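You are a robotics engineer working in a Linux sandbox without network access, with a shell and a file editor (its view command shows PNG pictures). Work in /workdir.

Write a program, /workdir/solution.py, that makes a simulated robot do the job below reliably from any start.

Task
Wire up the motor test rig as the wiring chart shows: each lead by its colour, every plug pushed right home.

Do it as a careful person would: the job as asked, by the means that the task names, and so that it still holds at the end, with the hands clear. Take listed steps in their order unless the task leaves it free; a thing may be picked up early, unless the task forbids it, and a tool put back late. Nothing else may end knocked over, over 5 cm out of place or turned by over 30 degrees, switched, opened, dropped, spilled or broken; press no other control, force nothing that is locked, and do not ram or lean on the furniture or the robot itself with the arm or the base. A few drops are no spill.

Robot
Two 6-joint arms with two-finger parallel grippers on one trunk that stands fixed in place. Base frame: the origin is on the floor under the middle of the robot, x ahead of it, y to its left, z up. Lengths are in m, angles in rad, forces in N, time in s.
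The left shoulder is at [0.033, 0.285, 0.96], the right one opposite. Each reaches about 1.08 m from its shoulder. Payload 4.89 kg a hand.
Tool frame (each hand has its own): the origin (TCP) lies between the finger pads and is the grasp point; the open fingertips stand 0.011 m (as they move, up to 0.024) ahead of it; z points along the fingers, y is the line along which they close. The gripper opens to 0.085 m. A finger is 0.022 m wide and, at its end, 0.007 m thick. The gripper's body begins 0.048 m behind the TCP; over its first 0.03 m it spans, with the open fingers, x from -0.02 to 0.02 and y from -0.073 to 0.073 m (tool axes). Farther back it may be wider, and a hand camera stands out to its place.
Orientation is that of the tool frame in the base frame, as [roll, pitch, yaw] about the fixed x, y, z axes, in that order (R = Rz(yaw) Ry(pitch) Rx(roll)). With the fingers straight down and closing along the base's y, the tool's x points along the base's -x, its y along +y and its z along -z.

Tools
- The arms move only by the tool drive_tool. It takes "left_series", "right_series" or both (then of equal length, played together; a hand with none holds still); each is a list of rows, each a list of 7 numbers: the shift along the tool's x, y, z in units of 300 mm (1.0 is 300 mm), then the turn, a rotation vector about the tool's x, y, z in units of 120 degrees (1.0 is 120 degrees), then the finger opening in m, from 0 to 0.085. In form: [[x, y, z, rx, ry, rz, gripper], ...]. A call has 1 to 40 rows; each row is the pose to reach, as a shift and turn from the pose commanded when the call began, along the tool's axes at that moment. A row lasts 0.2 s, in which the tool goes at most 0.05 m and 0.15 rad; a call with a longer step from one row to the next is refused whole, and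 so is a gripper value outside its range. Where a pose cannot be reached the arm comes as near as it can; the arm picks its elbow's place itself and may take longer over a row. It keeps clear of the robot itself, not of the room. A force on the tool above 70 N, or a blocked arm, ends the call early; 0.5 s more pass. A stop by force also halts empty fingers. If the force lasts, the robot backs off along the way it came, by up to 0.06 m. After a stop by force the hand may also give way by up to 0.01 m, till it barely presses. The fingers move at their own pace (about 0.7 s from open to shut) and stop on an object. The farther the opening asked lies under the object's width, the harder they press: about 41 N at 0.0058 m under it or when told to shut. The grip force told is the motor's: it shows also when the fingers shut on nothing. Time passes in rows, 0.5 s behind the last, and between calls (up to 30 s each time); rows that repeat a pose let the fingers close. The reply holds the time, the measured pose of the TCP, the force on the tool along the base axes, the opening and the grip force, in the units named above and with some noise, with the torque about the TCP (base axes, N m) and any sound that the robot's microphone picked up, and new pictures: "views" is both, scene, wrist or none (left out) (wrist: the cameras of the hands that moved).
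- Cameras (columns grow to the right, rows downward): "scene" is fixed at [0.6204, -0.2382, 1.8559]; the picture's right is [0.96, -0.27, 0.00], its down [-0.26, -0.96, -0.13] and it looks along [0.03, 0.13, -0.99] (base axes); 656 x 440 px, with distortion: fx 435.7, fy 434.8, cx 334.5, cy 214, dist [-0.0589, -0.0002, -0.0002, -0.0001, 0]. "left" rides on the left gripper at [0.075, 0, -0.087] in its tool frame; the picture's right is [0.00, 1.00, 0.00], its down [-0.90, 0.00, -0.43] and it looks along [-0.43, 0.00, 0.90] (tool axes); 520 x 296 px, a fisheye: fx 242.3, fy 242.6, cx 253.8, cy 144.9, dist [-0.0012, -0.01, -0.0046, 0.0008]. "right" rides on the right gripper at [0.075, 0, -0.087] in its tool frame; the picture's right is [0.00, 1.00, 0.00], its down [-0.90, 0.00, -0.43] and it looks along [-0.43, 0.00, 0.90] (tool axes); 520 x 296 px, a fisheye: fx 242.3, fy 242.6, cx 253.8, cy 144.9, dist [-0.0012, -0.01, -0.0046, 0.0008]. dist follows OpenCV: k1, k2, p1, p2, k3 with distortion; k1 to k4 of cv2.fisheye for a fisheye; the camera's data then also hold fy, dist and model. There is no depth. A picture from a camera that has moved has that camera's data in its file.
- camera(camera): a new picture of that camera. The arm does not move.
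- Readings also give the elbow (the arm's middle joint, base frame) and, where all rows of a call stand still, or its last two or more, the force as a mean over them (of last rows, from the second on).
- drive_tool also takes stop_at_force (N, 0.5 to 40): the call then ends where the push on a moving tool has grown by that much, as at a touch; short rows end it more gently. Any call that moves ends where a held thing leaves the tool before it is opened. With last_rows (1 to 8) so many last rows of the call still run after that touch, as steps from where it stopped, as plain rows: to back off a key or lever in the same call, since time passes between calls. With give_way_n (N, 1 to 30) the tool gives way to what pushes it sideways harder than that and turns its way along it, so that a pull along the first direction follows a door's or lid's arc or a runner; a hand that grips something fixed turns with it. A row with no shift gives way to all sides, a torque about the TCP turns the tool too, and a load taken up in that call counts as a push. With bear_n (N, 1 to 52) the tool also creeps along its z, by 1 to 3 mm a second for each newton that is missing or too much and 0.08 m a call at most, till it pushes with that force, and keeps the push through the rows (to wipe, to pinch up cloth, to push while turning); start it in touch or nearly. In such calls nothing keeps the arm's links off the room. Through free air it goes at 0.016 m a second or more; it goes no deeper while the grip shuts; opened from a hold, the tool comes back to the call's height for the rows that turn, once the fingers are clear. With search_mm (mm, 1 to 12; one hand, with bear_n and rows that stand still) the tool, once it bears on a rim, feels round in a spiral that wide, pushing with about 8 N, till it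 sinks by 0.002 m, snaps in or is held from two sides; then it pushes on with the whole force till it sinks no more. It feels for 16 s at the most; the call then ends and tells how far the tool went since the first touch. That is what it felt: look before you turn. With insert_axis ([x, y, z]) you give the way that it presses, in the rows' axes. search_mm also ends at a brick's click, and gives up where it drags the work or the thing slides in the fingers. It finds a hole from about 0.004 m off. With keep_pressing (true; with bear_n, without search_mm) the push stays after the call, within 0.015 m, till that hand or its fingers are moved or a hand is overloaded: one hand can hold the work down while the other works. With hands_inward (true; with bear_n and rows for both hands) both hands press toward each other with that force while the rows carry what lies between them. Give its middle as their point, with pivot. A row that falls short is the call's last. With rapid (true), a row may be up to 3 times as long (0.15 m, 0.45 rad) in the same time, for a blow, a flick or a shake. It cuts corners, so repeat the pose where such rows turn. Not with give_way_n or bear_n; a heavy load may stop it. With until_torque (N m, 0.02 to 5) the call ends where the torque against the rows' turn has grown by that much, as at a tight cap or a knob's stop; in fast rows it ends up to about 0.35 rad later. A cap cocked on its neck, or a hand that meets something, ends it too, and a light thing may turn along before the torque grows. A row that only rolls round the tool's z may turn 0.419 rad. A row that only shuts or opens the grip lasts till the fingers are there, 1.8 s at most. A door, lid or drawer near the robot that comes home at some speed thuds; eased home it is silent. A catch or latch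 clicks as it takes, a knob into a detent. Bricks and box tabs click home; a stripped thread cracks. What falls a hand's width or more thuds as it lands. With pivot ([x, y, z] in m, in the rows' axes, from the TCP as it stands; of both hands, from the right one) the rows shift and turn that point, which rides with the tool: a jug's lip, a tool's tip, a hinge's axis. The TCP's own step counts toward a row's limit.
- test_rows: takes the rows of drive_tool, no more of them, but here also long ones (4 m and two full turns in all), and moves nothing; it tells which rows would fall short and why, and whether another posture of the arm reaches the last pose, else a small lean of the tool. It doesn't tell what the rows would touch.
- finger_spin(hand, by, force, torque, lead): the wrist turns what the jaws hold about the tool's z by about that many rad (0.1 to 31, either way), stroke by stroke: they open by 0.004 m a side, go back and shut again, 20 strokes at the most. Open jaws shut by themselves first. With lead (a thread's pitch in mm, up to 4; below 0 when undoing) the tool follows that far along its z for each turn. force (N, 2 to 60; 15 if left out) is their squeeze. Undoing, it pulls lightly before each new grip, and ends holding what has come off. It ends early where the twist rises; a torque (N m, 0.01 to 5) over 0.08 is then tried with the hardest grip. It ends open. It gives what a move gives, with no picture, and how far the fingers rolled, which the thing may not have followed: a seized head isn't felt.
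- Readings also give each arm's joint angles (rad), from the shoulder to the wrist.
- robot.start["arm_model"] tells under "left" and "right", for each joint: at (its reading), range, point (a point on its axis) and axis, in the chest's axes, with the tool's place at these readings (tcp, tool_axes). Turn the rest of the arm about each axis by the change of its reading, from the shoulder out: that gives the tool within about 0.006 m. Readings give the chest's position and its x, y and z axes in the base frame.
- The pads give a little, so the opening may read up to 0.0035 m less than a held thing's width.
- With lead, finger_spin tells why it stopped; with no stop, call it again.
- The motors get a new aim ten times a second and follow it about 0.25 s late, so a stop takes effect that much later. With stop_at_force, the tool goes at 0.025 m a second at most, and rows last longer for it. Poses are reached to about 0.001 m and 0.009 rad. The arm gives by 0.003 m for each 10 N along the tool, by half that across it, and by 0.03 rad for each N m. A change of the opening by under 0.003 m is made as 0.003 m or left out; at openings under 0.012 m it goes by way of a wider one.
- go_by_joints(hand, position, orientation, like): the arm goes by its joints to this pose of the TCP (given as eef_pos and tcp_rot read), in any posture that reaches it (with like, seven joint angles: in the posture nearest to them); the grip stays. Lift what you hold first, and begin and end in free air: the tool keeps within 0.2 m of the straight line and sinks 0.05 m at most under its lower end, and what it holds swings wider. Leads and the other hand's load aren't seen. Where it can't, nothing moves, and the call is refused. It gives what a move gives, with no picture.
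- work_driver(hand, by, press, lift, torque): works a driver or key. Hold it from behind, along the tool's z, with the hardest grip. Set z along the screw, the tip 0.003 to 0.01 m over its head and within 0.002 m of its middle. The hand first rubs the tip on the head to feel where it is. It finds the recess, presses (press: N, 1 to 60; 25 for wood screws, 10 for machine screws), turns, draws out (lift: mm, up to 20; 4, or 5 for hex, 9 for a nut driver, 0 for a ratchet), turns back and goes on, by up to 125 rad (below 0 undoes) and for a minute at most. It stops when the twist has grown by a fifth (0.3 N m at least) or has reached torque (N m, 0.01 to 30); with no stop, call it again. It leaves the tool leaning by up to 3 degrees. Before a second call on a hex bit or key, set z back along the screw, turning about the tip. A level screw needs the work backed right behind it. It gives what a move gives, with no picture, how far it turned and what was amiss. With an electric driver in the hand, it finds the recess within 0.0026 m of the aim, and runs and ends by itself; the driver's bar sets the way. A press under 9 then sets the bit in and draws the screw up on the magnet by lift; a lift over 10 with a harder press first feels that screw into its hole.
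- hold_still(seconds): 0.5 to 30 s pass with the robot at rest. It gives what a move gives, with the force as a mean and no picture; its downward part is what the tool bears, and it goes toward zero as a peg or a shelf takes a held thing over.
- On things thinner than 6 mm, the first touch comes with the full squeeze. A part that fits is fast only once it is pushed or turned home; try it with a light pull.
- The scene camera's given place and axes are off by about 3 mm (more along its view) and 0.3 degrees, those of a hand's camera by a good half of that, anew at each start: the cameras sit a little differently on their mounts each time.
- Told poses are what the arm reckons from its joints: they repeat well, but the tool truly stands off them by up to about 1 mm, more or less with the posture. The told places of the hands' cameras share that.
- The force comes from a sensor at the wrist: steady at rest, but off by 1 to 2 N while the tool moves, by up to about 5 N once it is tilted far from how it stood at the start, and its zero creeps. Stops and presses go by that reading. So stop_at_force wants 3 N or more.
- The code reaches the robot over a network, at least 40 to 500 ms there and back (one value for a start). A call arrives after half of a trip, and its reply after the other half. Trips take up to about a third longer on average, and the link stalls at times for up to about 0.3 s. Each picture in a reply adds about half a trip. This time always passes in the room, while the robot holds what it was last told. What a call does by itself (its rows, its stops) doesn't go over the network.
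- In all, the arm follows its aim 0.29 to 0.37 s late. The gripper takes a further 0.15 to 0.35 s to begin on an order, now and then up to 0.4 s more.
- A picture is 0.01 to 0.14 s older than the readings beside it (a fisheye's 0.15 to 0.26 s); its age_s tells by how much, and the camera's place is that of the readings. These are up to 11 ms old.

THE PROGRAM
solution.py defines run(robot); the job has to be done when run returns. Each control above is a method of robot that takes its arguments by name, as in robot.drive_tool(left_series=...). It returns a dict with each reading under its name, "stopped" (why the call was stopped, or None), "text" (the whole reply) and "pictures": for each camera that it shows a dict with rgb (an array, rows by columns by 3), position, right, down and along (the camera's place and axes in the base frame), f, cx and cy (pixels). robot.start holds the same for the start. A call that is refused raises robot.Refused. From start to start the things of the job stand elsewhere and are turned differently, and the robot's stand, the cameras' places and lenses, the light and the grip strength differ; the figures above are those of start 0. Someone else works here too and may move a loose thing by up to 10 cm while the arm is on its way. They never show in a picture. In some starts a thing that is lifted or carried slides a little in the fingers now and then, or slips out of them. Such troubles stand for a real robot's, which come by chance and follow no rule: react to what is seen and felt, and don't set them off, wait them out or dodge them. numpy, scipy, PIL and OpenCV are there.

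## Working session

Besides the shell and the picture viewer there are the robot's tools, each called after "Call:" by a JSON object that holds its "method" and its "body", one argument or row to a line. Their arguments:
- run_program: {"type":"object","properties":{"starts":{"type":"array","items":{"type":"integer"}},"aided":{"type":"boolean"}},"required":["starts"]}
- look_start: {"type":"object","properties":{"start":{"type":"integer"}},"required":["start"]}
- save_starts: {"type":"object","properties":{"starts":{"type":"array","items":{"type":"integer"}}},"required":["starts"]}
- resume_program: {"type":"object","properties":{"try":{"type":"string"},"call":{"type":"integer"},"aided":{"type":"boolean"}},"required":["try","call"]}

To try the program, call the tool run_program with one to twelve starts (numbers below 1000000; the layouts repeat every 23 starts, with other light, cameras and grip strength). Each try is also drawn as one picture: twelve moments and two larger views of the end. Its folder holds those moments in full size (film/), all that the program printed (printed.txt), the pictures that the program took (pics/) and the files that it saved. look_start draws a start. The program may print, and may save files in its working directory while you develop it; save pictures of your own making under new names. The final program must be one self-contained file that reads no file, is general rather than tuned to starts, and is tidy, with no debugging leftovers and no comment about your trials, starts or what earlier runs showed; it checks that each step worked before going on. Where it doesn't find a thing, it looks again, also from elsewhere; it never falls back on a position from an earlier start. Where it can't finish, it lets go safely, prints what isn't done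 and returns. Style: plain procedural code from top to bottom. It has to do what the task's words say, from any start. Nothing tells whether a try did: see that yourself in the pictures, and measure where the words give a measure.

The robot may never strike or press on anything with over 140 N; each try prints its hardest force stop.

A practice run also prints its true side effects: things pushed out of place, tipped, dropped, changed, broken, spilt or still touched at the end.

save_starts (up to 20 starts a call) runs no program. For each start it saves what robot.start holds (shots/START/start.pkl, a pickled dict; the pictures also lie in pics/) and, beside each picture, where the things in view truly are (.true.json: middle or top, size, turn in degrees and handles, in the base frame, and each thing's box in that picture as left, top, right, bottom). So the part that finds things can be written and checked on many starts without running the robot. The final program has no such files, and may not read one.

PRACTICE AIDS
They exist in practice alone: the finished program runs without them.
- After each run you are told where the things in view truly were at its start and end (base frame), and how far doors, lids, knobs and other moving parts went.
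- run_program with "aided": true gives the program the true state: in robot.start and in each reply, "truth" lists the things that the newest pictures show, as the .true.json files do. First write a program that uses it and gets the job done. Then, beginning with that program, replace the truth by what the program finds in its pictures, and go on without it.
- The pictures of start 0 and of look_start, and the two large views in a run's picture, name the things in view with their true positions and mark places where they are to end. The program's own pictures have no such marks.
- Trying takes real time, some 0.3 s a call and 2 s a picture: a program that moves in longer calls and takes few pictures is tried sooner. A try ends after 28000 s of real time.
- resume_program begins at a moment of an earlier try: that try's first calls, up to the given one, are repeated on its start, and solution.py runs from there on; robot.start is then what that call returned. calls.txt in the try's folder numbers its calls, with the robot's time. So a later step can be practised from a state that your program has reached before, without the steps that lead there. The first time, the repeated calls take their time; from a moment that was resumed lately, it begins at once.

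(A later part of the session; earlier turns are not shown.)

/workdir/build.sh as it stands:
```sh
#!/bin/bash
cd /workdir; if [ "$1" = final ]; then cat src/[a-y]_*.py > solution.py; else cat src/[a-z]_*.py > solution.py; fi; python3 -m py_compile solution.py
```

```bash
cd /workdir && cat src/f_job.py
```

```text
# ---------------------------------------------------------------- looking round

def facing_rig(w, along, back, up, lean):
    return before_rig(w.rig, along, back, up), tool_axes(w.rig[3], lean)


def raised(w, hand, up=0.16):
    """The hand's pose, lifted to this height above the bench if it is lower."""
    pose = w.aim[hand]
    return shifted(pose, max(0, up - from_rig(w.rig, pose[0])[2]) * UP)


def go_to(w, hand, pose):
    """Bring this hand, ajar, to a pose in free air, and the other one out of its way."""
    other = HANDS[hand == 'left']
    aside = facing_rig(w, {'left': -0.12, 'right': 0.6}[other], 0.33, 0.33, 0)
    there = drive(w, {hand: [raised(w, hand, 0.12), pose], other: [aside]}, {hand: AJAR})
    if there:
        settle(w, hand, pose)
    return there


def look_along_rig(w):
    pics = {hand: [] for hand in HANDS}
    for alongs in ((0.05, 0.39), (0.21, 0.55)):
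        drive(w, {hand: [facing_rig(w, along, 0.07, 0.13, 0.45)] for hand, along in zip(HANDS, alongs)})
        for hand in HANDS:
            pics[hand].append(look(w, hand))
    return pics


def locate_rig(w):
    """Find the rig, and measure it with each hand's own camera."""
    for x, y, z, lean in ((0.66, 0.2, 1.0, 0.55), (0.55, 0.3, 1.1, 0.6), (0.72, 0.17, 1.02, 0.3)):
        drive(w, {hand: [(np.array([x, SIDE[hand] * y, z]), tool_axes(0, lean))] for hand in HANDS})
        far = {hand: look(w, hand) for hand in HANDS}
        w.rig = guess_rig(list(far.values()))
        if w.rig is None:
            continue
        near = look_along_rig(w)
        for hand in HANDS:
            error = mount_error([far[hand], *near[hand]])
            w.mount[hand] += error
            for pic in (far[hand], *near[hand]):
                pic['position'] = pic['position'] + pic['tool'][1] @ error
            rough = fit_rig([far[hand]], w.rig)
            w.rigs[hand] = fit_rig(near[hand], w.rig if rough is None else rough)
        if all(rig is not None for rig in w.rigs.values()):
            w.rig = np.mean(list(w.rigs.values()), axis=0)
            return True
    return False


def read_chart(w):
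    """Read which lead goes to each socket."""
    votes = Counter()
    for alongs, back, up in (((0.16, 0.44), 0.0, 0.27), ((0.05, 0.33), 0.0, 0.27), ((0.25, 0.53), 0.0, 0.27),
                             ((0.1, 0.4), 0.08, 0.25), ((0.2, 0.5), 0.08, 0.3)):
        drive(w, {hand: [raised(w, hand, 0.2), facing_rig(w, along, back, up, 0.9)] for hand, along in zip(HANDS, alongs)})
        for hand in HANDS:
            votes += wire_rows(look(w, hand), w.rig)
        note('chart', votes)
        for wiring, count in votes.most_common(1):
            if count >= max(8, 0.8 * sum(votes.values())):
                w.wiring = wiring
                return True
    return False


def survey(w, turn):
    """Both hands' pictures of the bench from above; each turn has its own places."""
    apart, back, up, lean = ((0.2, 0.13, 0.27, -0.1), (0.3, 0.2, 0.24, 0.05), (0.14, 0.08, 0.24, -0.1))[turn % 3]
    drive(w, {hand: [raised(w, hand), facing_rig(w, 0.3 - SIDE[hand] * apart, back, up, lean)] for hand in HANDS},
          {hand: WIDE for hand in HANDS})
    return [hide(look(w, hand), w.rig, w.plugged) for hand in HANDS]


# ---------------------------------------------------------------- taking a plug

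def grasp_pose(w, hand, plug, lean, along=0.0):
    """The tool's pose with its fingertips just over the bench, on both sides of this plug."""
    R = tool_axes(plug[3], lean)
    bench = w.rigs[hand][2] - SOCKET_HEIGHT
    tip = np.r_[plug[:2], bench + 0.0012 + 0.011 * abs(np.sin(lean))] + (along - 0.002) * heading(plug[3])[0]
    return tip - tip_reach(2 * HALF_WIDTH) * R[:, 2], R


def way_in(w, hand, plug, cords, leans, entries=(0.0,)):
    """The lean, and how far ahead of the plug's middle the fingers find room to come down; or None."""
    for lean, entry in product(leans, entries):
        x, slope = cords[:, 0] + 0.002 - entry, cords[:, 2] * np.tan(lean)
        if np.sum((x < 0.012 - np.minimum(slope, 0)) & (x > -0.012 - np.maximum(slope, 0))) < 3:
            poses = [grasp_pose(w, hand, plug, lean, along) for along in (entry, -0.012)]
            if all(has_room(w, pose) for pose in poses) and can_reach(w, hand, *poses):
                return lean, entry
    return None


def best_hand(w, index, plug):
    """The hand that is best placed for this plug and socket, and the leans that suit both; none may."""
    options = []
    for hand in HANDS:
        at_socket = {lean: ease(w, hand, facing_rig(w, RING_PLACES[index], 0.022, 0.072, lean)) for lean in PLUG_LEANS}
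        leans = [lean for lean in PLUG_LEANS if at_socket[lean] > 0.4 and abs(plug[3]) < 2.3
                 and way_in(w, hand, plug, NO_CORDS, [lean])]
        comfort = min(at_socket[leans[0]], ease(w, hand, grasp_pose(w, hand, plug, leans[0]))) if leans else 0
        options.append((comfort, hand, leans))
    return max(options)[1:]


def come_down(w, hand, pose):
    return (move(w, hand, shifted(pose, 0.04 * UP), shifted(pose, 0.02 * UP), step=0.02, hold=0)
            and move(w, hand, pose, step=0.003, stop_at_force=7))


def go_up(w, hand):
    set_grip(w, hand, AJAR)
    move(w, hand, raised(w, hand, 0.12))


def holds_plug(w, hand):
    """Whether the fingers are shut on a plug, by its flats or by its edges."""
    return any(abs(opening(w, hand) - width) < 0.001 for width in (2 * HALF_WIDTH, 2.8 * HALF_WIDTH))


def free_pin(w, hand, plug, cords):
    """Draw the held plug back if its pin lies under these cords, or may lie under the plugs in the rig."""
    tip = placed(plug, np.array([HALF_LENGTH + PIN, 0, 0]))
    over = (cords[:, 0] < HALF_LENGTH + PIN + 0.005) & (np.abs(cords[:, 1]) < 0.016)
    note('free', over.sum(), from_rig(w.rig, tip)[1].round(3))
    if over.sum() > 2 or from_rig(w.rig, tip)[1] < 0.055:
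        out = heading(plug[3])[0] + heading(w.rig[3])[0]
        move(w, hand, shifted(w.aim[hand], 0.002 * UP - 0.028 * out / np.linalg.norm(out)), step=0.004, stop_at_force=5)


def take(w, hand, colour, plug, leans, pics):
    """Take this plug by its sides. Tells 'held', 'blocked' or 'missed'."""
    if not go_to(w, hand, shifted(grasp_pose(w, hand, plug, leans[0]), 0.1 * UP)):
        return 'blocked'
    high = hide(look(w, hand), w.rig, w.plugged)
    seen, overlap = fit_plug([high], colour, plug, [0.01, 0.01, 0.001, 0.3, 0.01])
    report(w, 'high', hand, colour, seen, overlap)
    if overlap < 0.55 or np.linalg.norm(seen[:3] - plug[:3]) > 0.008:
        return 'missed'
    plug = np.r_[seen[:2], w.rigs[hand][2] - SOCKET_HEIGHT + HALF_WIDTH, seen[3], 0]
    cords = cords_near([high, *pics], colour, plug)
    way = way_in(w, hand, plug, cords, leans, np.arange(0, 0.025, 0.004))
    note('way', way, len(cords))
    if way is None:
        return 'blocked'
    lean, entry = way
    if not come_down(w, hand, grasp_pose(w, hand, plug, lean, entry)):
        return 'missed'
    sweep = [grasp_pose(w, hand, plug, lean, along) for along in (-0.006, 0)]
    if entry and not move(w, hand, *sweep, step=0.004, stop_at_force=5):
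        return 'blocked'
    low = look(w, hand)
    seen, overlap = fit_plug([low], colour, plug, [0.01, 0.01, 0.0001, 0.3, 0.003])
    report(w, 'down', hand, colour, seen, overlap)
    seen = seen if overlap > 0.7 else plug
    top = placed(seen, box(np.linspace(-0.011, 0.007, 10), (-0.004, 0, 0.004), [HALF_WIDTH]))
    note('off', (axes_of(plug[3]).T @ (seen[:3] - plug[:3])).round(4), in_all([low], [lead_share(low, colour)], top[None]).sum())
    if overlap < 0.25 or np.linalg.norm(seen[:3] - plug[:3]) > 0.006:
        return 'missed'
    if in_all([low], [lead_share(low, colour)], top[None]).sum() > 2:
        return 'blocked'
    set_grip(w, hand, 0)
    if holds_plug(w, hand):
        p, R = tool_pose(w, hand)
        middle = seen[:3] + (opening(w, hand) / 2 - HALF_WIDTH) * UP
        w.held = R.T @ (middle - p) * [1, 0, 1], yaw_and_lean(R)[1]
        free_pin(w, hand, plug, cords[cords[:, 0] > entry + 0.01])
    return 'held' if holds_plug(w, hand) else 'missed'


def tool_for(w, plug):
    """The tool's pose that puts the held plug at this pose."""
    offset, lean = w.held
    R = tool_axes(plug[3], lean)
    return plug[:3] - R @ offset, R


def held_plug(w, hand):
    p, R = tool_pose(w, hand)
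    yaw, lean = yaw_and_lean(R)
    return np.r_[p + R @ w.held[0], yaw, lean - w.held[1]]


# ---------------------------------------------------------------- plugging in

def carry(w, hand, index):
    """Bring the held plug over all the cords to before its socket."""
    rig, start = w.rigs[hand], w.aim[hand]
    lifted = shifted(start, 0.095 * UP)
    near = tool_for(w, in_socket(rig, index, -0.012))
    over = shifted(tool_for(w, in_socket(rig, index, -0.03)), 0.05 * UP)
    tethered = any(w.wiring[i] == w.wiring[index] for i in w.plugged)
    guard = {'stop_at_force': 12} if tethered else {}
    if not move(w, hand, lifted, over, near, step=0.02, **guard):
        if holds_plug(w, hand):
            put_down(w, hand, start)
        return False
    settle(w, hand, near)
    return holds_plug(w, hand)


def sits_right(w, hand, colour):
    """Whether the held plug has about kept its place in the fingers; a small slide along them is allowed for."""
    expected = held_plug(w, hand)
    seen, overlap = fit_plug([look(w, hand)], colour, expected, [0.01, 0.001, 0.0002, 0.02, 0.005])
    report(w, 'front', hand, colour, seen, overlap)
    if overlap < 0.65:
        return True
    ahead = heading(expected[3])[0]
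    slide = (seen[:3] - expected[:3]) @ ahead
    w.held = w.held[0] + tool_pose(w, hand)[1].T @ (slide * ahead), w.held[1]
    return abs(slide) < 0.0065


def depth(w, hand):
    """How deep the held plug's pin stands behind the rig's face."""
    return HALF_LENGTH + PIN - from_rig(w.rigs[hand], held_plug(w, hand)[:3])[1]


def push(w, hand, to, newtons):
    """Push the held plug straight on to this depth, or till it resists so much; then ease off."""
    way = (to - depth(w, hand)) * heading(w.rigs[hand][3])[0]
    free = move(w, hand, shifted(w.aim[hand], way), step=0.0015, stop_at_force=newtons)
    note('push', to, newtons, free, 'depth', round(depth(w, hand) * 1000, 1), force(w, hand).round(1), w.sounds)
    if free and np.linalg.norm(force(w, hand)) > 12:
        move(w, hand, tool_pose(w, hand))


def feel_in(w, hand):
    """Get the pin's tip into the socket before it."""
    push(w, hand, 0.007, 10)
    if -0.004 < depth(w, hand) < 0.003:
        axis = w.aim[hand][1].T @ heading(w.rigs[hand][3])[0]
        move(w, hand, w.aim[hand], bear_n=10, search_mm=5, insert_axis=axis.tolist())
        w.aim[hand] = tool_pose(w, hand)
        note('searched', round(depth(w, hand) * 1000, 1), force(w, hand).round(1))
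    return depth(w, hand) >= 0.003


def grip_at_rig(w, hand, index, gap):
    """Take a plug that stands out of its socket by this gap."""
    lean = PLUG_LEANS[0]
    w.held = tool_axes(0, lean).T @ [0.002, 0, 0.002] + [0, 0, tip_reach(2 * HALF_WIDTH)], lean
    pose = tool_for(w, in_socket(w.rigs[hand], index, PIN - gap))
    return (go_to(w, hand, shifted(pose, 0.05 * UP)) and come_down(w, hand, pose)
            and set_grip(w, hand, 0) and holds_plug(w, hand))


def push_home(w, hand, index, forces=(28, 38)):
    """Push the held plug till it snaps home, let go, and look. One that still stands out is taken again.

    The view of the plug at home is noted: from the same place, the least slide shows later.
    """
    w.sounds.discard('snap')
    for newtons in forces:
        push(w, hand, PIN + 0.0045 * newtons / 10, newtons)
        set_grip(w, hand, AJAR)
        view = shifted(w.aim[hand], 0.06 * UP)
        move(w, hand, view, step=0.02)
        gap = gap_at(look(w, hand), w.wiring[index], w.rigs[hand], index)
        report(w, f'gap {gap}', hand, w.wiring[index], in_socket(w.rigs[hand], index), 0)
        if gap is None:
            w.views[index] = []
            return 'snap' in w.sounds
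        if gap < 0.003 and ('snap' in w.sounds or newtons > 30):
            w.views[index] = [(hand, view, gap + 0.0006)]
            return True
        if newtons == forces[-1] or not grip_at_rig(w, hand, index, gap):
            break
    return False


def inspect(w, index):
    """Look at a socket from close by, and push home a plug that stands out. Tells 'home', 'pushed' or 'open'."""
    others = [(HANDS[int(RING_PLACES[index] > 0.3)], facing_rig(w, RING_PLACES[index] + aside, back, 0.135, 0.25), -1)
              for aside, back in ((0, 0.025), (-0.03, 0.05), (0.03, 0.0))]
    for hand, pose, limit in w.views.pop(index, []) + others:
        go_to(w, hand, pose)
        gap = gap_at(look(w, hand), w.wiring[index], w.rigs[hand], index)
        report(w, f'inspect {index} {gap} {limit}', hand, w.wiring[index], in_socket(w.rigs[hand], index), 0)
        if gap is not None and gap < limit:
            w.views[index] = [(hand, pose, limit)]
            return 'home'
        if gap is not None:
            home = grip_at_rig(w, hand, index, gap) and push_home(w, hand, index, (38, 40))
            give_back(w, hand, index, [])
            return 'pushed' if home else 'open'
    return 'open'


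def check_plugs(w):
    """Inspect all the plugs in the rig, and all again after one has been pushed."""
    w.sounds.discard('pop')
    for _ in range(3):
        states = {index: inspect(w, index) for index in sorted(w.plugged)}
        w.plugged = {index for index, state in states.items() if state != 'open'}
        if 'pushed' not in states.values():
            return


# ---------------------------------------------------------------- making room

def good_places(w, room, index, points):
    """How well a loose plug for this socket would lie at these points: clear of cords and rig, and near the socket."""
    along, back, _ = from_rig(w.rig, points)
    return (np.minimum(room_at(w, room, points), 0.04) - 0.15 * np.maximum(np.abs(along - RING_PLACES[index]), 0.1)
            - 0.4 * np.maximum(np.abs(back - 0.15), 0.025))


def stretch(w, index, points):
    """How far these points lie from the lead's other end, where that is plugged in; else 0."""
    ends = [in_socket(w.rig, i, -0.015)[:3] for i in w.plugged - {index} if w.wiring[i] == w.wiring[index]]
    return np.max([np.linalg.norm(points - end, axis=-1) for end in ends] + [0 * points[..., 0]], axis=0)


def put_down(w, hand, pose):
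    move(w, hand, shifted(pose, max(0.04, w.aim[hand][0][2] - pose[0][2]) * UP), step=0.02, stop_at_force=12)
    come_down(w, hand, pose)
    go_up(w, hand)


def give_back(w, hand, index, pics):
    """Leave the socket. A plug that is still held is drawn back and laid on a free place of the bench."""
    if not holds_plug(w, hand):
        return go_up(w, hand)
    rig, lean = w.rigs[hand], w.held[1]
    places = before_rig(rig, *box(RING_PLACES[index] + np.arange(-0.1, 0.101, 0.01), np.arange(0.1, 0.2, 0.01), [0]).T)
    score = good_places(w, room_map(w, pics, w.wiring[index]), index, places) - (stretch(w, index, places) > 0.36)
    poses = [shifted(grasp_pose(w, hand, np.r_[place, rig[3], 0], lean), 0.002 * UP) for place in places[np.argsort(-score)]]
    out = shifted(w.aim[hand], -0.035 * heading(rig[3])[0])
    move(w, hand, out, shifted(out, 0.03 * UP), step=0.005)
    put_down(w, hand, next((pose for pose in poses if can_reach(w, hand, pose)), poses[0]))


def rate_pulls(w, index, room, plug, hold, far):
    """The pulls from a hold so far along the lead from the plug, the best first: (score, hold and plug after it).

    A lead is stiff: the plug goes along with the hold, and turns with it.
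    """
    pulls = np.array([r * heading(a)[0] for r in (0.05, 0.08, 0.11) for a in np.arange(24) * np.pi / 12])
    ends = hold[:3] + pulls
    along, back, _ = from_rig(w.rig, ends)
    fit = ((back > 0.09) & (back < BENCH_DEPTH - 0.03) & (along > -0.1) & (along < 0.7)
           & (pulls @ (plug[:3] - hold[:3]) < 0.25 * far * np.linalg.norm(pulls, axis=1) + 1e-6)
           & (stretch(w, index, ends) <= max(stretch(w, index, hold[:3]), CORD_LENGTH - 0.04 - far)))
    way = hold[:3] + np.linspace(0.1, 1, 20)[:, None, None] * pulls
    hanging = (room_at(w, room, way) < 0.014) & (from_rig(w.rig, way)[1] < 0.16)
    base = 0.5 * min(room_at(w, room, hold[:3]), 0.025) - 0.1 * far - 0.03 * hanging.any(axis=0)
    options = []
    for turn in (np.clip(w.rig[3] - plug[3], -0.5, 0.5), 0.0):
        places = ends + axes_of(turn) @ (plug[:3] - hold[:3])
        scores = (base + good_places(w, room, index, places) - 0.01 * abs(plug[3] + turn - w.rig[3])
                  + w.chance.normal(0, 0.002 * min(w.tries[index], 5), len(ends)))
        options += [(score, np.r_[end, hold[3] + turn, 0], np.r_[place, plug[3] + turn, 0])
                    for score, end, place in zip(scores[fit], ends[fit], places[fit])]
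    return sorted(options, key=lambda option: -option[0])


def plan_tug(w, index, plug, pics, by_its_body):
    """The hand, and its poses before and after a pull at the lead that brings this plug to a better place; or None.

    Other cords round the hold are heeded once the pictures include a close one.
    """
    colour = w.wiring[index]
    cord = trace_cord(pics, colour, plug)
    room = room_map(w, pics, colour, np.r_[np.linspace(2 * plug[:3] - cord[0], cord[0], 8), cord])
    holds = [(plug, 0.0)] if by_its_body else []
    for k in range(3, len(cord) - 2, 2):
        x, y, _ = cord[k - 2] - cord[k + 2]
        holds.append((np.r_[cord[k, :2], plug[2], np.arctan(y / (x + 1e-9)), 0], 0.031 + k * LINK))
    rated = [(hold, rate_pulls(w, index, room, plug, hold, far)) for hold, far in holds]
    for hold, options in sorted((r for r in rated if r[1]), key=lambda r: -r[1][0][0]):
        cords = cords_near(pics, colour, hold) if len(pics) > len(HANDS) else NO_CORDS
        ways = [(hand, way_in(w, hand, hold, cords, CORD_LEANS)) for hand in HANDS]
        ways = [(ease(w, hand, grasp_pose(w, hand, hold, way[0])) - abs(way[0]), hand, way[0]) for hand, way in ways if way]
        for (_, hand, lean), (score, end, after) in product(sorted(ways)[::-1], options[:16]):
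            path = [grasp_pose(w, hand, pose, lean) for pose in np.linspace(hold, end, 5)]
            if (all(has_room(w, pose) for pose in path) and can_reach(w, hand, path[-1])
                    and (w.tries[index] % 3 == 2 or best_hand(w, index, after)[1])):
                note('tug', hand, lean, hold.round(3), end.round(3), 'after', after.round(3), round(score, 3), len(cord))
                return hand, path[0], path[-1]
    return None


def draw_out(w, index, plug, pics, by_its_body=False):
    """Pull a plug that cannot be taken where it lies to a better place."""
    for closer in (True, False):
        tug = plan_tug(w, index, plug, pics, by_its_body)
        if tug is None or not go_to(w, tug[0], shifted(tug[1], 0.1 * UP)):
            return
        hand, start, stop = tug
        if closer:
            pics = [hide(look(w, hand), w.rig, w.plugged), *pics]
    if come_down(w, hand, start):
        move(w, hand, shifted(start, -0.004 * UP), step=0.0006, stop_at_force=4)
        set_grip(w, hand, 0)
        note('cord', opening(w, hand))
        if opening(w, hand) < HALF_WIDTH or by_its_body and holds_plug(w, hand):
            move(w, hand, shifted(start, 0.005 * UP), shifted(stop, 0.005 * UP), step=0.004, stop_at_force=5)
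    go_up(w, hand)


def seek(w, index, pics):
    """Find a plug that does not show on the bench: it is in its socket, or where its cord goes out of sight."""
    if inspect(w, index) != 'open':
        w.plugged.add(index)
        return
    ends = [end for end in cord_ends(w, pics, w.wiring[index]) if not 0 < stretch(w, index, end[:3]) < 0.07]
    note('ends', np.round(ends, 3).tolist())
    if ends:
        draw_out(w, index, ends[w.chance.integers(min(len(ends), 1 + w.tries[index]))], pics)


# ---------------------------------------------------------------- the job

def connect(w, index, plug, pics):
    """One try at bringing this plug into this socket."""
    colour = w.wiring[index]
    hand, leans = best_hand(w, index, plug)
    result = take(w, hand, colour, plug, leans, pics) if leans else 'blocked'
    note('take', result, leans)
    if result != 'held':
        go_up(w, hand)
        if result == 'blocked' or w.tries[index] % 3 == 2:
            draw_out(w, index, plug, pics, by_its_body=not leans and abs(plug[3]) < 1.5 and w.tries[index] % 2 == 0)
        return
    if carry(w, hand, index) and sits_right(w, hand, colour) and feel_in(w, hand) and push_home(w, hand, index):
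        w.plugged.add(index)
    else:
        give_back(w, hand, index, pics)


def wire_up(w):
    """Fill the sockets one by one, till a last look finds every plug home."""
    setbacks = 0
    for _ in range(ROUNDS):
        pics = survey(w, setbacks)
        waiting = open_sockets(w)
        plugs = pair_up(w, {colour: loose_plugs(pics, colour, w.rig) for colour in {w.wiring[i] for i in waiting}})
        note('ROUND', _, 'missing', set(waiting) - set(plugs), 'tries', dict(w.tries))
        if plugs:
            index = next_socket(w, plugs)
            note('socket', index, w.wiring[index], plugs[index].round(3))
            connect(w, index, plugs[index], pics)
            w.tries[index] += 1
        elif setbacks % 3 == 2:
            index = min(waiting, key=lambda i: w.tries[i])
            seek(w, index, pics)
            w.tries[index] += 1
        setbacks = setbacks + 1 if open_sockets(w) == waiting else 0
        if not open_sockets(w) or 'pop' in w.sounds:
            check_plugs(w)
        if not open_sockets(w):
            return


def run(robot):
    w = SimpleNamespace(robot=robot, now=robot.start, rig=None, rigs={}, wiring=None, plugged=set(), tries=Counter(),
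                        held=None, sounds=set(), views={}, chance=np.random.default_rng(0), grip={hand: WIDE for hand in HANDS},
                        mount={hand: np.zeros(3) for hand in HANDS})
    w.aim = {hand: tool_pose(w, hand) for hand in HANDS}
    if not locate_rig(w):
        print('Nothing is wired: the rig was not found.')
        return
    note('rig', w.rigs, w.mount)
    if not read_chart(w):
        print('Nothing is wired: the chart could not be read.')
        return
    wire_up(w)
    drive(w, {hand: [raised(w, hand, 0.28)] for hand in HANDS}, {hand: WIDE for hand in HANDS})
    for index in open_sockets(w):
        print(f'Not done: socket {index + 1} from the left lacks its {w.wiring[index]} plug.')
    if not open_sockets(w):
        print('All ten plugs are home.')
```

```bash
cd /workdir && ./build.sh && cp -r src src_v4 && cat brief.py
```

```text
"""one short line per round"""
import sys,re,glob
for pat in sys.argv[1:]:
  for d in sorted(glob.glob(f'/workdir/runs/{pat}')):
    t=open(d+'/log.txt').read(); R=re.split(r'^(?=ROUND)',t,flags=re.M); out=[]
    for r in R[1:]:
        m=re.search(r'socket (\d) (\w+)',r); s=(m[1]+m[2][0].replace('b','k' if m[2]=='black' else 'b')) if m else '--'
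        main=r.split('inspect')[0]
        if 'take held' in r:
            e=re.search(r'way \((\S+), (?:np.float64)?\(?([\d.]+)',r)
            if e and float(e[2]): s+='e'
            n=main.count('\npush ')
            s+='' if n==2 and 'snap' in main else f'!p{n}'
            if 'searched' in main: s+='S'
        elif 'way None' in r: s+=':cords'
        elif 'take blocked []' in r: s+=':reach'
        elif 'take blocked' in r: s+=':blk'
        elif 'take missed' in r: s+=':miss'
        if '\ncord ' in r:
            s+='T'
            k=r.split('\ncord ')[1].split('\n')
            if 'stopped' in k[1]: s+='x'
        if "'pop'" in r: s+='[POP]'
        if 'thud' in r: s+='[THUD]'
        if 'was blocked' in r: s+='[ARM]'
        if 'left the' in r or 'slipped' in r: s+='[SLIP]'
        if 'out of reach' in r: s+='[REACH]'
        if 'Traceback' in r: s+='[CRASH]'
        out.append(s)
    n=int(d.split('start')[-1])
    print(d.split('/')[-1],f'L{n%23}',len(out),' '.join(out))
```

Call:
{"method": "run_program", "body": {
  "starts": [118,132,136,128,133,121,122,123,124,125,130,135],
  "aided": true
}}

```text
start 118: the program ran to its end; ended at 557 s after 306 calls; force stops 0; side effects: none; picture: runs/012_start118/film.png
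truly, at the start (base frame, m): red lead middle [0.605, 0.211, 0.743]; red plug middle [0.686, 0.315, 0.747], turned -53.0 degrees; red plug middle [0.729, 0.257, 0.747], turned -54.0 degrees; yellow lead middle [0.657, 0.178, 0.743]; yellow plug middle [0.784, 0.145, 0.747], turned -119.0 degrees; yellow plug middle [0.749, 0.083, 0.747], turned -118.0 degrees; black lead middle [0.67, -0.063, 0.744]; black plug middle [0.787, -0.003, 0.747], turned -78.0 degrees; black plug middle [0.802, -0.073, 0.747], turned -78.0 degrees; green lead middle [0.609, -0.132, 0.742]; green plug middle [0.741, -0.129, 0.747], turned -105.0 degrees; green plug middle [0.723, -0.198, 0.747], turned -105.0 degrees; blue lead middle [0.641, -0.47, 0.743]; blue plug middle [0.725, -0.368, 0.747], turned -55.0 degrees; blue plug middle [0.766, -0.427, 0.747], turned -55.0 degrees
truly, at the end (base frame, m): red lead middle [0.722, 0.149, 0.764]; red plug middle [0.854, 0.192, 0.792], turned -90.0 degrees; red plug middle [0.854, 0.101, 0.792], turned -90.0 degrees; yellow lead middle [0.765, 0.076, 0.769]; yellow plug middle [0.854, 0.248, 0.792], turned -90.0 degrees; yellow plug middle [0.854, -0.102, 0.792], turned -90.0 degrees; black lead middle [0.765, -0.127, 0.758]; black plug middle [0.854, 0.045, 0.792], turned -90.0 degrees; black plug middle [0.854, -0.297, 0.792], turned -91.0 degrees; green lead middle [0.764, -0.176, 0.763]; green plug middle [0.854, -0.011, 0.792], turned -90.0 degrees; green plug middle [0.854, -0.351, 0.792], turned -90.0 degrees; blue lead middle [0.731, -0.198, 0.763]; blue plug middle [0.854, -0.158, 0.792], turned -90.0 degrees; blue plug middle [0.854, -0.243, 0.792], turned -90.0 degrees
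truly, parts that move: radio tuning knob turns from 0 (shut) to 270 (open) degrees: 0 at the start, 0 to 0 on the way, 0 at the end
All ten plugs are home.

start 132: the program ran to its end; ended at 460 s after 239 calls; force stops 0; side effects: none; picture: runs/012_start132/film.png
truly, at the start (base frame, m): red lead middle [0.638, 0.34, 0.743]; red plug middle [0.762, 0.296, 0.747], turned -126.0 degrees; red plug middle [0.72, 0.237, 0.747], turned -126.0 degrees; yellow lead middle [0.65, 0.047, 0.743]; yellow plug middle [0.752, 0.13, 0.747], turned -66.0 degrees; yellow plug middle [0.781, 0.064, 0.747], turned -66.0 degrees; black lead middle [0.688, -0.075, 0.743]; black plug middle [0.813, -0.033, 0.747], turned -87.0 degrees; black plug middle [0.816, -0.105, 0.747], turned -87.0 degrees; green lead middle [0.625, -0.216, 0.743]; green plug middle [0.747, -0.168, 0.747], turned -85.0 degrees; green plug middle [0.754, -0.24, 0.747], turned -85.0 degrees; blue lead middle [0.683, -0.457, 0.743]; blue plug middle [0.782, -0.371, 0.747], turned -65.0 degrees; blue plug middle [0.813, -0.436, 0.747], turned -65.0 degrees
truly, at the end (base frame, m): red lead middle [0.73, 0.144, 0.762]; red plug middle [0.854, 0.192, 0.792], turned -90.0 degrees; red plug middle [0.854, 0.101, 0.792], turned -90.0 degrees; yellow lead middle [0.763, 0.072, 0.769]; yellow plug middle [0.854, 0.248, 0.792], turned -90.0 degrees; yellow plug middle [0.854, -0.102, 0.792], turned -90.0 degrees; black lead middle [0.762, -0.123, 0.765]; black plug middle [0.854, 0.045, 0.792], turned -90.0 degrees; black plug middle [0.854, -0.297, 0.792], turned -90.0 degrees; green lead middle [0.761, -0.183, 0.763]; green plug middle [0.854, -0.011, 0.792], turned -90.0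 degrees; green plug middle [0.854, -0.351, 0.792], turned -90.0 degrees; blue lead middle [0.731, -0.219, 0.762]; blue plug middle [0.854, -0.158, 0.792], turned -90.0 degrees; blue plug middle [0.854, -0.243, 0.792], turned -90.0 degrees
All ten plugs are home.

start 136: the program ran to its end; ended at 630 s after 301 calls; force stops 0; side effects: none; picture: runs/012_start136/film.png
truly, at the start (base frame, m): red lead middle [0.681, 0.329, 0.743]; red plug middle [0.79, 0.403, 0.747], turned -71.0 degrees; red plug middle [0.813, 0.335, 0.747], turned -71.0 degrees; yellow lead middle [0.67, 0.19, 0.744]; yellow plug middle [0.802, 0.187, 0.747], turned -105.0 degrees; yellow plug middle [0.781, 0.118, 0.747], turned -107.0 degrees; black lead middle [0.656, -0.087, 0.745]; black plug middle [0.771, -0.008, 0.747], turned -70.0 degrees; black plug middle [0.796, -0.076, 0.747], turned -70.0 degrees; green lead middle [0.593, -0.127, 0.742]; green plug middle [0.723, -0.145, 0.747], turned -114.0 degrees; green plug middle [0.694, -0.211, 0.747], turned -114.0 degrees; blue lead middle [0.67, -0.227, 0.743]; blue plug middle [0.795, -0.271, 0.747], turned -125.0 degrees; blue plug middle [0.753, -0.33, 0.747], turned -125.0 degrees
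truly, at the end (base frame, m): red lead middle [0.73, 0.144, 0.763]; red plug middle [0.853, 0.192, 0.792], turned -90.0 degrees; red plug middle [0.854, 0.101, 0.792], turned -90.0 degrees; yellow lead middle [0.763, 0.072, 0.769]; yellow plug middle [0.854, 0.248, 0.792], turned -90.0 degrees; yellow plug middle [0.854, -0.102, 0.792], turned -90.0 degrees; black lead middle [0.754, -0.126, 0.769]; black plug middle [0.854, 0.045, 0.792], turned -89.0 degrees; black plug middle [0.854, -0.297, 0.792], turned -90.0 degrees; green lead middle [0.757, -0.181, 0.77]; green plug middle [0.854, -0.011, 0.792], turned -90.0 degrees; green plug middle [0.854, -0.351, 0.792], turned -90.0 degrees; blue lead middle [0.732, -0.196, 0.76]; blue plug middle [0.854, -0.158, 0.792], turned -90.0 degrees; blue plug middle [0.854, -0.243, 0.792], turned -90.0 degrees
truly, parts that move: radio tuning knob turns from 0 (shut) to 270 (open) degrees: 0 at the start, 0 to 0 on the way, 0 at the end
All ten plugs are home.

start 128: the program ran to its end; ended at 630 s after 284 calls; force stops 0; side effects: none; picture: runs/012_start128/film.png
truly, at the start (base frame, m): red lead middle [0.716, 0.328, 0.743]; red plug middle [0.841, 0.37, 0.747], turned -87.0 degrees; red plug middle [0.845, 0.298, 0.747], turned -87.0 degrees; yellow lead middle [0.662, 0.084, 0.743]; yellow plug middle [0.79, 0.053, 0.747], turned -119.0 degrees; yellow plug middle [0.755, -0.009, 0.747], turned -119.0 degrees; black lead middle [0.673, -0.103, 0.743]; black plug middle [0.798, -0.06, 0.747], turned -87.0 degrees; black plug middle [0.802, -0.132, 0.747], turned -87.0 degrees; green lead middle [0.649, -0.253, 0.743]; green plug middle [0.767, -0.196, 0.747], turned -80.0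 degrees; green plug middle [0.78, -0.267, 0.747], turned -80.0 degrees; blue lead middle [0.649, -0.435, 0.743]; blue plug middle [0.772, -0.388, 0.747], turned -85.0 degrees; blue plug middle [0.778, -0.459, 0.747], turned -85.0 degrees
truly, at the end (base frame, m): red lead middle [0.753, 0.091, 0.764]; red plug middle [0.854, 0.051, 0.792], turned -90.0 degrees; red plug middle [0.854, 0.142, 0.792], turned -90.0 degrees; yellow lead middle [0.763, 0.024, 0.767]; yellow plug middle [0.854, 0.198, 0.792], turned -90.0 degrees; yellow plug middle [0.854, -0.152, 0.792], turned -90.0 degrees; black lead middle [0.765, -0.176, 0.759]; black plug middle [0.854, -0.005, 0.792], turned -90.0 degrees; black plug middle [0.854, -0.347, 0.792], turned -90.0 degrees; green lead middle [0.762, -0.23, 0.762]; green plug middle [0.854, -0.061, 0.792], turned -90.0 degrees; green plug middle [0.854, -0.401, 0.792], turned -90.0 degrees; blue lead middle [0.731, -0.246, 0.763]; blue plug middle [0.854, -0.208, 0.792], turned -90.0 degrees; blue plug middle [0.854, -0.293, 0.792], turned -90.0 degrees
All ten plugs are home.

start 133: the program ran to its end; ended at 574 s after 298 calls; force stops 0; side effects: none; picture: runs/012_start133/film.png
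truly, at the start (base frame, m): red lead middle [0.689, 0.3, 0.743]; red plug middle [0.82, 0.311, 0.747], turned -101.0 degrees; red plug middle [0.806, 0.241, 0.747], turned -101.0 degrees; yellow lead middle [0.675, 0.024, 0.743]; yellow plug middle [0.805, 0.047, 0.747], turned -96.0 degrees; yellow plug middle [0.798, -0.025, 0.747], turned -96.0 degrees; black lead middle [0.672, -0.142, 0.743]; black plug middle [0.801, -0.117, 0.747], turned -95.0 degrees; black plug middle [0.795, -0.189, 0.747], turned -95.0 degrees; green lead middle [0.656, -0.343, 0.743]; green plug middle [0.761, -0.263, 0.747], turned -69.0 degrees; green plug middle [0.787, -0.33, 0.747], turned -69.0 degrees; blue lead middle [0.713, -0.582, 0.742]; blue plug middle [0.805, -0.483, 0.747], turned -51.0 degrees; blue plug middle [0.85, -0.539, 0.747], turned -51.0 degrees
truly, at the end (base frame, m): red lead middle [0.731, 0.093, 0.763]; red plug middle [0.854, 0.142, 0.792], turned -90.0 degrees; red plug middle [0.854, 0.051, 0.792], turned -90.0 degrees; yellow lead middle [0.769, 0.023, 0.761]; yellow plug middle [0.854, 0.198, 0.792], turned -90.0 degrees; yellow plug middle [0.854, -0.152, 0.792], turned -90.0 degrees; black lead middle [0.761, -0.176, 0.763]; black plug middle [0.854, -0.005, 0.792], turned -90.0 degrees; black plug middle [0.854, -0.347, 0.792], turned -90.0 degrees; green lead middle [0.763, -0.229, 0.761]; green plug middle [0.854, -0.061, 0.792], turned -90.0 degrees; green plug middle [0.854, -0.401, 0.792], turned -91.0 degrees; blue lead middle [0.738, -0.25, 0.767]; blue plug middle [0.854, -0.293, 0.792], turned -90.0 degrees; blue plug middle [0.854, -0.208, 0.792], turned -90.0 degrees
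truly, parts that move: radio tuning knob turns from 0 (shut) to 270 (open) degrees: 0 at the start, 0 to 0 on the way, 0 at the end
All ten plugs are home.

start 121: the program ran to its end; ended at 464 s after 222 calls; force stops 0; side effects: none; picture: runs/012_start121/film.png
truly, at the start (base frame, m): red lead middle [0.61, 0.235, 0.742]; red plug middle [0.717, 0.312, 0.747], turned -70.0 degrees; red plug middle [0.741, 0.244, 0.747], turned -70.0 degrees; yellow lead middle [0.634, 0.012, 0.743]; yellow plug middle [0.722, 0.11, 0.747], turned -58.0 degrees; yellow plug middle [0.76, 0.049, 0.747], turned -58.0 degrees; black lead middle [0.63, -0.048, 0.744]; black plug middle [0.755, -0.004, 0.747], turned -87.0 degrees; black plug middle [0.759, -0.076, 0.747], turned -87.0 degrees; green lead middle [0.588, -0.234, 0.741]; green plug middle [0.694, -0.155, 0.747], turned -69.0 degrees; green plug middle [0.719, -0.222, 0.747], turned -69.0 degrees; blue lead middle [0.67, -0.383, 0.743]; blue plug middle [0.8, -0.409, 0.747], turned -117.0 degrees; blue plug middle [0.766, -0.473, 0.747], turned -117.0 degrees
truly, at the end (base frame, m): red lead middle [0.731, 0.143, 0.763]; red plug middle [0.854, 0.192, 0.792], turned -90.0 degrees; red plug middle [0.854, 0.101, 0.792], turned -90.0 degrees; yellow lead middle [0.767, 0.073, 0.762]; yellow plug middle [0.854, 0.248, 0.792], turned -90.0 degrees; yellow plug middle [0.854, -0.102, 0.792], turned -90.0 degrees; black lead middle [0.765, -0.126, 0.759]; black plug middle [0.854, 0.045, 0.792], turned -90.0 degrees; black plug middle [0.854, -0.297, 0.792], turned -90.0 degrees; green lead middle [0.761, -0.181, 0.763]; green plug middle [0.854, -0.011, 0.792], turned -90.0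 degrees; green plug middle [0.854, -0.351, 0.792], turned -90.0 degrees; blue lead middle [0.731, -0.199, 0.763]; blue plug middle [0.854, -0.158, 0.792], turned -90.0 degrees; blue plug middle [0.854, -0.243, 0.792], turned -90.0 degrees
truly, parts that move: radio tuning knob turns from 0 (shut) to 270 (open) degrees: 0 at the start, 0 to 0 on the way, 0 at the end
All ten plugs are home.

start 122: the program ran to its end; ended at 604 s after 364 calls; force stops 0; side effects: none; picture: runs/012_start122/film.png
truly, at the start (base frame, m): red lead middle [0.652, 0.336, 0.743]; red plug middle [0.777, 0.295, 0.747], turned -124.0 degrees; red plug middle [0.737, 0.235, 0.747], turned -124.0 degrees; yellow lead middle [0.663, 0.08, 0.743]; yellow plug middle [0.788, 0.121, 0.747], turned -88.0 degrees; yellow plug middle [0.791, 0.049, 0.747], turned -88.0 degrees; black lead middle [0.645, -0.125, 0.743]; black plug middle [0.743, -0.037, 0.747], turned -64.0 degrees; black plug middle [0.774, -0.101, 0.747], turned -64.0 degrees; green lead middle [0.65, -0.317, 0.743]; green plug middle [0.743, -0.224, 0.747], turned -61.0 degrees; green plug middle [0.778, -0.287, 0.747], turned -61.0 degrees; blue lead middle [0.667, -0.362, 0.744]; blue plug middle [0.797, -0.344, 0.747], turned -97.0 degrees; blue plug middle [0.788, -0.416, 0.747], turned -97.0 degrees
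truly, at the end (base frame, m): red lead middle [0.73, 0.144, 0.763]; red plug middle [0.854, 0.192, 0.792], turned -90.0 degrees; red plug middle [0.854, 0.101, 0.792], turned -90.0 degrees; yellow lead middle [0.761, 0.073, 0.77]; yellow plug middle [0.854, 0.248, 0.792], turned -90.0 degrees; yellow plug middle [0.854, -0.102, 0.792], turned -90.0 degrees; black lead middle [0.694, -0.016, 0.751]; black plug middle [0.854, 0.045, 0.792], turned -90.0 degrees; black plug middle [0.78, -0.104, 0.747], turned -100.0 degrees; green lead middle [0.705, -0.042, 0.755]; green plug middle [0.854, -0.011, 0.792], turned -90.0 degrees; green plug middle [0.801, -0.14, 0.748], turned -117.0 degrees; blue lead middle [0.732, -0.187, 0.763]; blue plug middle [0.854, -0.158, 0.792], turned -90.0 degrees; blue plug middle [0.854, -0.243, 0.792], turned -90.0 degrees
Not done: socket 9 from the left lacks its black plug.
Not done: socket 10 from the left lacks its green plug.

start 123: the program ran to its end; ended at 1036 s after 490 calls; force stops 0; side effects: none; picture: runs/012_start123/film.png
truly, at the start (base frame, m): red lead middle [0.622, 0.306, 0.743]; red plug middle [0.749, 0.272, 0.747], turned -121.0 degrees; red plug middle [0.713, 0.21, 0.747], turned -121.0 degrees; yellow lead middle [0.658, -0.009, 0.744]; yellow plug middle [0.766, 0.067, 0.747], turned -71.0 degrees; yellow plug middle [0.79, -0.001, 0.747], turned -71.0 degrees; black lead middle [0.665, -0.123, 0.743]; black plug middle [0.782, -0.063, 0.747], turned -79.0 degrees; black plug middle [0.796, -0.134, 0.747], turned -79.0 degrees; green lead middle [0.614, -0.283, 0.742]; green plug middle [0.732, -0.224, 0.747], turned -80.0 degrees; green plug middle [0.745, -0.295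, 0.747], turned -80.0 degrees; blue lead middle [0.672, -0.363, 0.744]; blue plug middle [0.803, -0.372, 0.747], turned -109.0 degrees; blue plug middle [0.779, -0.44, 0.747], turned -109.0 degrees
truly, at the end (base frame, m): red lead middle [0.731, 0.096, 0.763]; red plug middle [0.854, 0.142, 0.792], turned -90.0 degrees; red plug middle [0.854, 0.051, 0.792], turned -90.0 degrees; yellow lead middle [0.767, 0.023, 0.76]; yellow plug middle [0.854, 0.198, 0.792], turned -90.0 degrees; yellow plug middle [0.854, -0.152, 0.792], turned -91.0 degrees; black lead middle [0.739, -0.035, 0.757]; black plug middle [0.77, -0.115, 0.747], turned -158.0 degrees; black plug middle [0.854, -0.005, 0.792], turned -90.0 degrees; green lead middle [0.761, -0.221, 0.774]; green plug middle [0.854, -0.061, 0.792], turned -90.0 degrees; green plug middle [0.854, -0.401, 0.792], turned -90.0 degrees; blue lead middle [0.731, -0.252, 0.762]; blue plug middle [0.854, -0.208, 0.792], turned -90.0 degrees; blue plug middle [0.854, -0.293, 0.792], turned -90.0 degrees; wiring chart middle [1.132, -0.025, 0.873], turned -88.0 degrees
truly, parts that move: radio tuning knob turns from 0 (shut) to 270 (open) degrees: 0 at the start, 0 to 0 on the way, 0 at the end
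Not done: socket 9 from the left lacks its black plug.

start 124: the program ran to its end; ended at 637 s after 304 calls; force stops 0; side effects: none; picture: runs/012_start124/film.png
truly, at the start (base frame, m): red lead middle [0.595, 0.269, 0.742]; red plug middle [0.706, 0.339, 0.747], turned -74.0 degrees; red plug middle [0.727, 0.27, 0.747], turned -74.0 degrees; yellow lead middle [0.665, 0.083, 0.743]; yellow plug middle [0.779, 0.149, 0.747], turned -76.0 degrees; yellow plug middle [0.796, 0.079, 0.747], turned -76.0 degrees; black lead middle [0.681, -0.118, 0.743]; black plug middle [0.802, -0.066, 0.747], turned -84.0 degrees; black plug middle [0.811, -0.137, 0.747], turned -83.0 degrees; green lead middle [0.666, -0.184, 0.744]; green plug middle [0.794, -0.2, 0.747], turned -113.0 degrees; green plug middle [0.77, -0.267, 0.747], turned -107.0 degrees; blue lead middle [0.664, -0.457, 0.743]; blue plug middle [0.771, -0.38, 0.747], turned -70.0 degrees; blue plug middle [0.795, -0.447, 0.747], turned -70.0 degrees
truly, at the end (base frame, m): red lead middle [0.731, 0.144, 0.763]; red plug middle [0.854, 0.192, 0.792], turned -90.0 degrees; red plug middle [0.854, 0.101, 0.792], turned -90.0 degrees; yellow lead middle [0.766, 0.073, 0.763]; yellow plug middle [0.854, 0.248, 0.792], turned -90.0 degrees; yellow plug middle [0.854, -0.102, 0.792], turned -90.0 degrees; black lead middle [0.765, -0.127, 0.759]; black plug middle [0.854, 0.045, 0.792], turned -90.0 degrees; black plug middle [0.854, -0.297, 0.792], turned -90.0 degrees; green lead middle [0.762, -0.181, 0.762]; green plug middle [0.854, -0.011, 0.792], turned -90.0 degrees; green plug middle [0.854, -0.351, 0.792], turned -90.0 degrees; blue lead middle [0.731, -0.198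, 0.763]; blue plug middle [0.854, -0.158, 0.792], turned -90.0 degrees; blue plug middle [0.854, -0.243, 0.792], turned -90.0 degrees
truly, parts that move: radio tuning knob turns from 0 (shut) to 270 (open) degrees: 0 at the start, 0 to 0 on the way, 0 at the end
All ten plugs are home.

start 125: the program ran to its end; ended at 624 s after 340 calls; force stops 0; side effects: none; picture: runs/012_start125/film.png
truly, at the start (base frame, m): red lead middle [0.642, 0.312, 0.743]; red plug middle [0.759, 0.373, 0.747], turned -78.0 degrees; red plug middle [0.773, 0.301, 0.747], turned -77.0 degrees; yellow lead middle [0.674, 0.199, 0.743]; yellow plug middle [0.802, 0.223, 0.747], turned -93.0 degrees; yellow plug middle [0.799, 0.151, 0.747], turned -92.0 degrees; black lead middle [0.636, -0.056, 0.743]; black plug middle [0.731, 0.036, 0.747], turned -62.0 degrees; black plug middle [0.765, -0.028, 0.747], turned -62.0 degrees; green lead middle [0.607, -0.241, 0.742]; green plug middle [0.706, -0.155, 0.747], turned -65.0 degrees; green plug middle [0.737, -0.22, 0.747], turned -66.0 degrees; blue lead middle [0.658, -0.297, 0.744]; blue plug middle [0.789, -0.32, 0.747], turned -115.0 degrees; blue plug middle [0.757, -0.385, 0.747], turned -115.0 degrees
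truly, at the end (base frame, m): red lead middle [0.766, 0.085, 0.771]; red plug middle [0.854, 0.192, 0.792], turned -90.0 degrees; red plug middle [0.854, 0.101, 0.792], turned -90.0 degrees; yellow lead middle [0.761, 0.077, 0.767]; yellow plug middle [0.854, 0.248, 0.792], turned -90.0 degrees; yellow plug middle [0.854, -0.102, 0.792], turned -90.0 degrees; black lead middle [0.76, -0.124, 0.767]; black plug middle [0.854, 0.045, 0.792], turned -90.0 degrees; black plug middle [0.854, -0.297, 0.792], turned -90.0 degrees; green lead middle [0.758, -0.18, 0.768]; green plug middle [0.854, -0.011, 0.792], turned -90.0 degrees; green plug middle [0.854, -0.351, 0.792], turned -90.0 degrees; blue lead middle [0.734, -0.213, 0.76]; blue plug middle [0.854, -0.158, 0.792], turned -90.0 degrees; blue plug middle [0.854, -0.243, 0.792], turned -90.0 degrees
truly, parts that move: radio tuning knob turns from 0 (shut) to 270 (open) degrees: 0 at the start, 0 to 0 on the way, 0 at the end
All ten plugs are home.

start 130: the program ran to its end; ended at 513 s after 231 calls; force stops 0; side effects: none; picture: runs/012_start130/film.png
truly, at the start (base frame, m): red lead middle [0.604, 0.195, 0.742]; red plug middle [0.719, 0.263, 0.747], turned -75.0 degrees; red plug middle [0.732, 0.193, 0.747], turned -76.0 degrees; yellow lead middle [0.65, 0.065, 0.744]; yellow plug middle [0.774, 0.113, 0.747], turned -82.0 degrees; yellow plug middle [0.779, 0.041, 0.747], turned -87.0 degrees; black lead middle [0.649, -0.102, 0.743]; black plug middle [0.765, -0.04, 0.747], turned -78.0 degrees; black plug middle [0.781, -0.11, 0.747], turned -78.0 degrees; green lead middle [0.675, -0.301, 0.743]; green plug middle [0.793, -0.24, 0.747], turned -79.0 degrees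; green plug middle [0.807, -0.311, 0.747], turned -79.0 degrees; blue lead middle [0.667, -0.346, 0.744]; blue plug middle [0.793, -0.386, 0.747], turned -123.0 degrees; blue plug middle [0.753, -0.446, 0.747], turned -122.0 degrees
truly, at the end (base frame, m): red lead middle [0.732, 0.098, 0.761]; red plug middle [0.854, 0.142, 0.792], turned -90.0 degrees; red plug middle [0.854, 0.051, 0.792], turned -90.0 degrees; yellow lead middle [0.763, 0.024, 0.769]; yellow plug middle [0.854, 0.198, 0.792], turned -90.0 degrees; yellow plug middle [0.854, -0.152, 0.792], turned -90.0 degrees; black lead middle [0.76, -0.176, 0.767]; black plug middle [0.854, -0.005, 0.792], turned -90.0 degrees; black plug middle [0.854, -0.347, 0.792], turned -90.0 degrees; green lead middle [0.758, -0.231, 0.767]; green plug middle [0.854, -0.061, 0.792], turned -90.0 degrees; green plug middle [0.854, -0.401, 0.792], turned -90.0 degrees; blue lead middle [0.732, -0.257, 0.762]; blue plug middle [0.854, -0.208, 0.792], turned -90.0 degrees; blue plug middle [0.854, -0.293, 0.792], turned -90.0 degrees; wiring chart middle [1.142, -0.154, 0.873], turned -93.0 degrees
truly, parts that move: radio tuning knob turns from 0 (shut) to 270 (open) degrees: 0 at the start, 0 to 0 on the way, 0 at the end
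All ten plugs are home.

start 135: the program ran to its end; ended at 647 s after 344 calls; force stops 0; side effects: none; picture: runs/012_start135/film.png
truly, at the start (base frame, m): red lead middle [0.646, 0.238, 0.743]; red plug middle [0.769, 0.286, 0.747], turned -85.0 degrees; red plug middle [0.776, 0.214, 0.747], turned -85.0 degrees; yellow lead middle [0.618, 0.018, 0.743]; yellow plug middle [0.724, 0.103, 0.747], turned -69.0 degrees; yellow plug middle [0.744, 0.032, 0.747], turned -64.0 degrees; black lead middle [0.687, -0.106, 0.744]; black plug middle [0.818, -0.071, 0.747], turned -84.0 degrees; black plug middle [0.811, -0.143, 0.747], turned -93.0 degrees; green lead middle [0.643, -0.255, 0.743]; green plug middle [0.773, -0.22, 0.747], turned -93.0 degrees; green plug middle [0.769, -0.291, 0.747], turned -97.0 degrees; blue lead middle [0.638, -0.338, 0.744]; blue plug middle [0.765, -0.374, 0.747], turned -122.0 degrees; blue plug middle [0.728, -0.436, 0.747], turned -121.0 degrees
truly, at the end (base frame, m): red lead middle [0.731, 0.148, 0.762]; red plug middle [0.854, 0.192, 0.792], turned -90.0 degrees; red plug middle [0.854, 0.101, 0.792], turned -90.0 degrees; yellow lead middle [0.762, 0.072, 0.77]; yellow plug middle [0.854, 0.248, 0.792], turned -90.0 degrees; yellow plug middle [0.854, -0.102, 0.792], turned -90.0 degrees; black lead middle [0.75, -0.148, 0.753]; black plug middle [0.837, 0.051, 0.749], turned -37.0 degrees; black plug middle [0.854, -0.297, 0.792], turned -90.0 degrees; green lead middle [0.759, -0.182, 0.767]; green plug middle [0.854, -0.011, 0.792], turned -90.0 degrees; green plug middle [0.854, -0.351, 0.792], turned -90.0 degrees; blue lead middle [0.731, -0.204, 0.763]; blue plug middle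 [0.854, -0.158, 0.792], turned -90.0 degrees; blue plug middle [0.854, -0.243, 0.792], turned -90.0 degrees; wiring chart middle [1.144, -0.001, 0.873], turned -89.0 degrees
truly, parts that move: radio tuning knob turns from 0 (shut) to 270 (open) degrees: 0 at the start, 0 to 0 on the way, 0 at the end
Not done: socket 4 from the left lacks its black plug.
```

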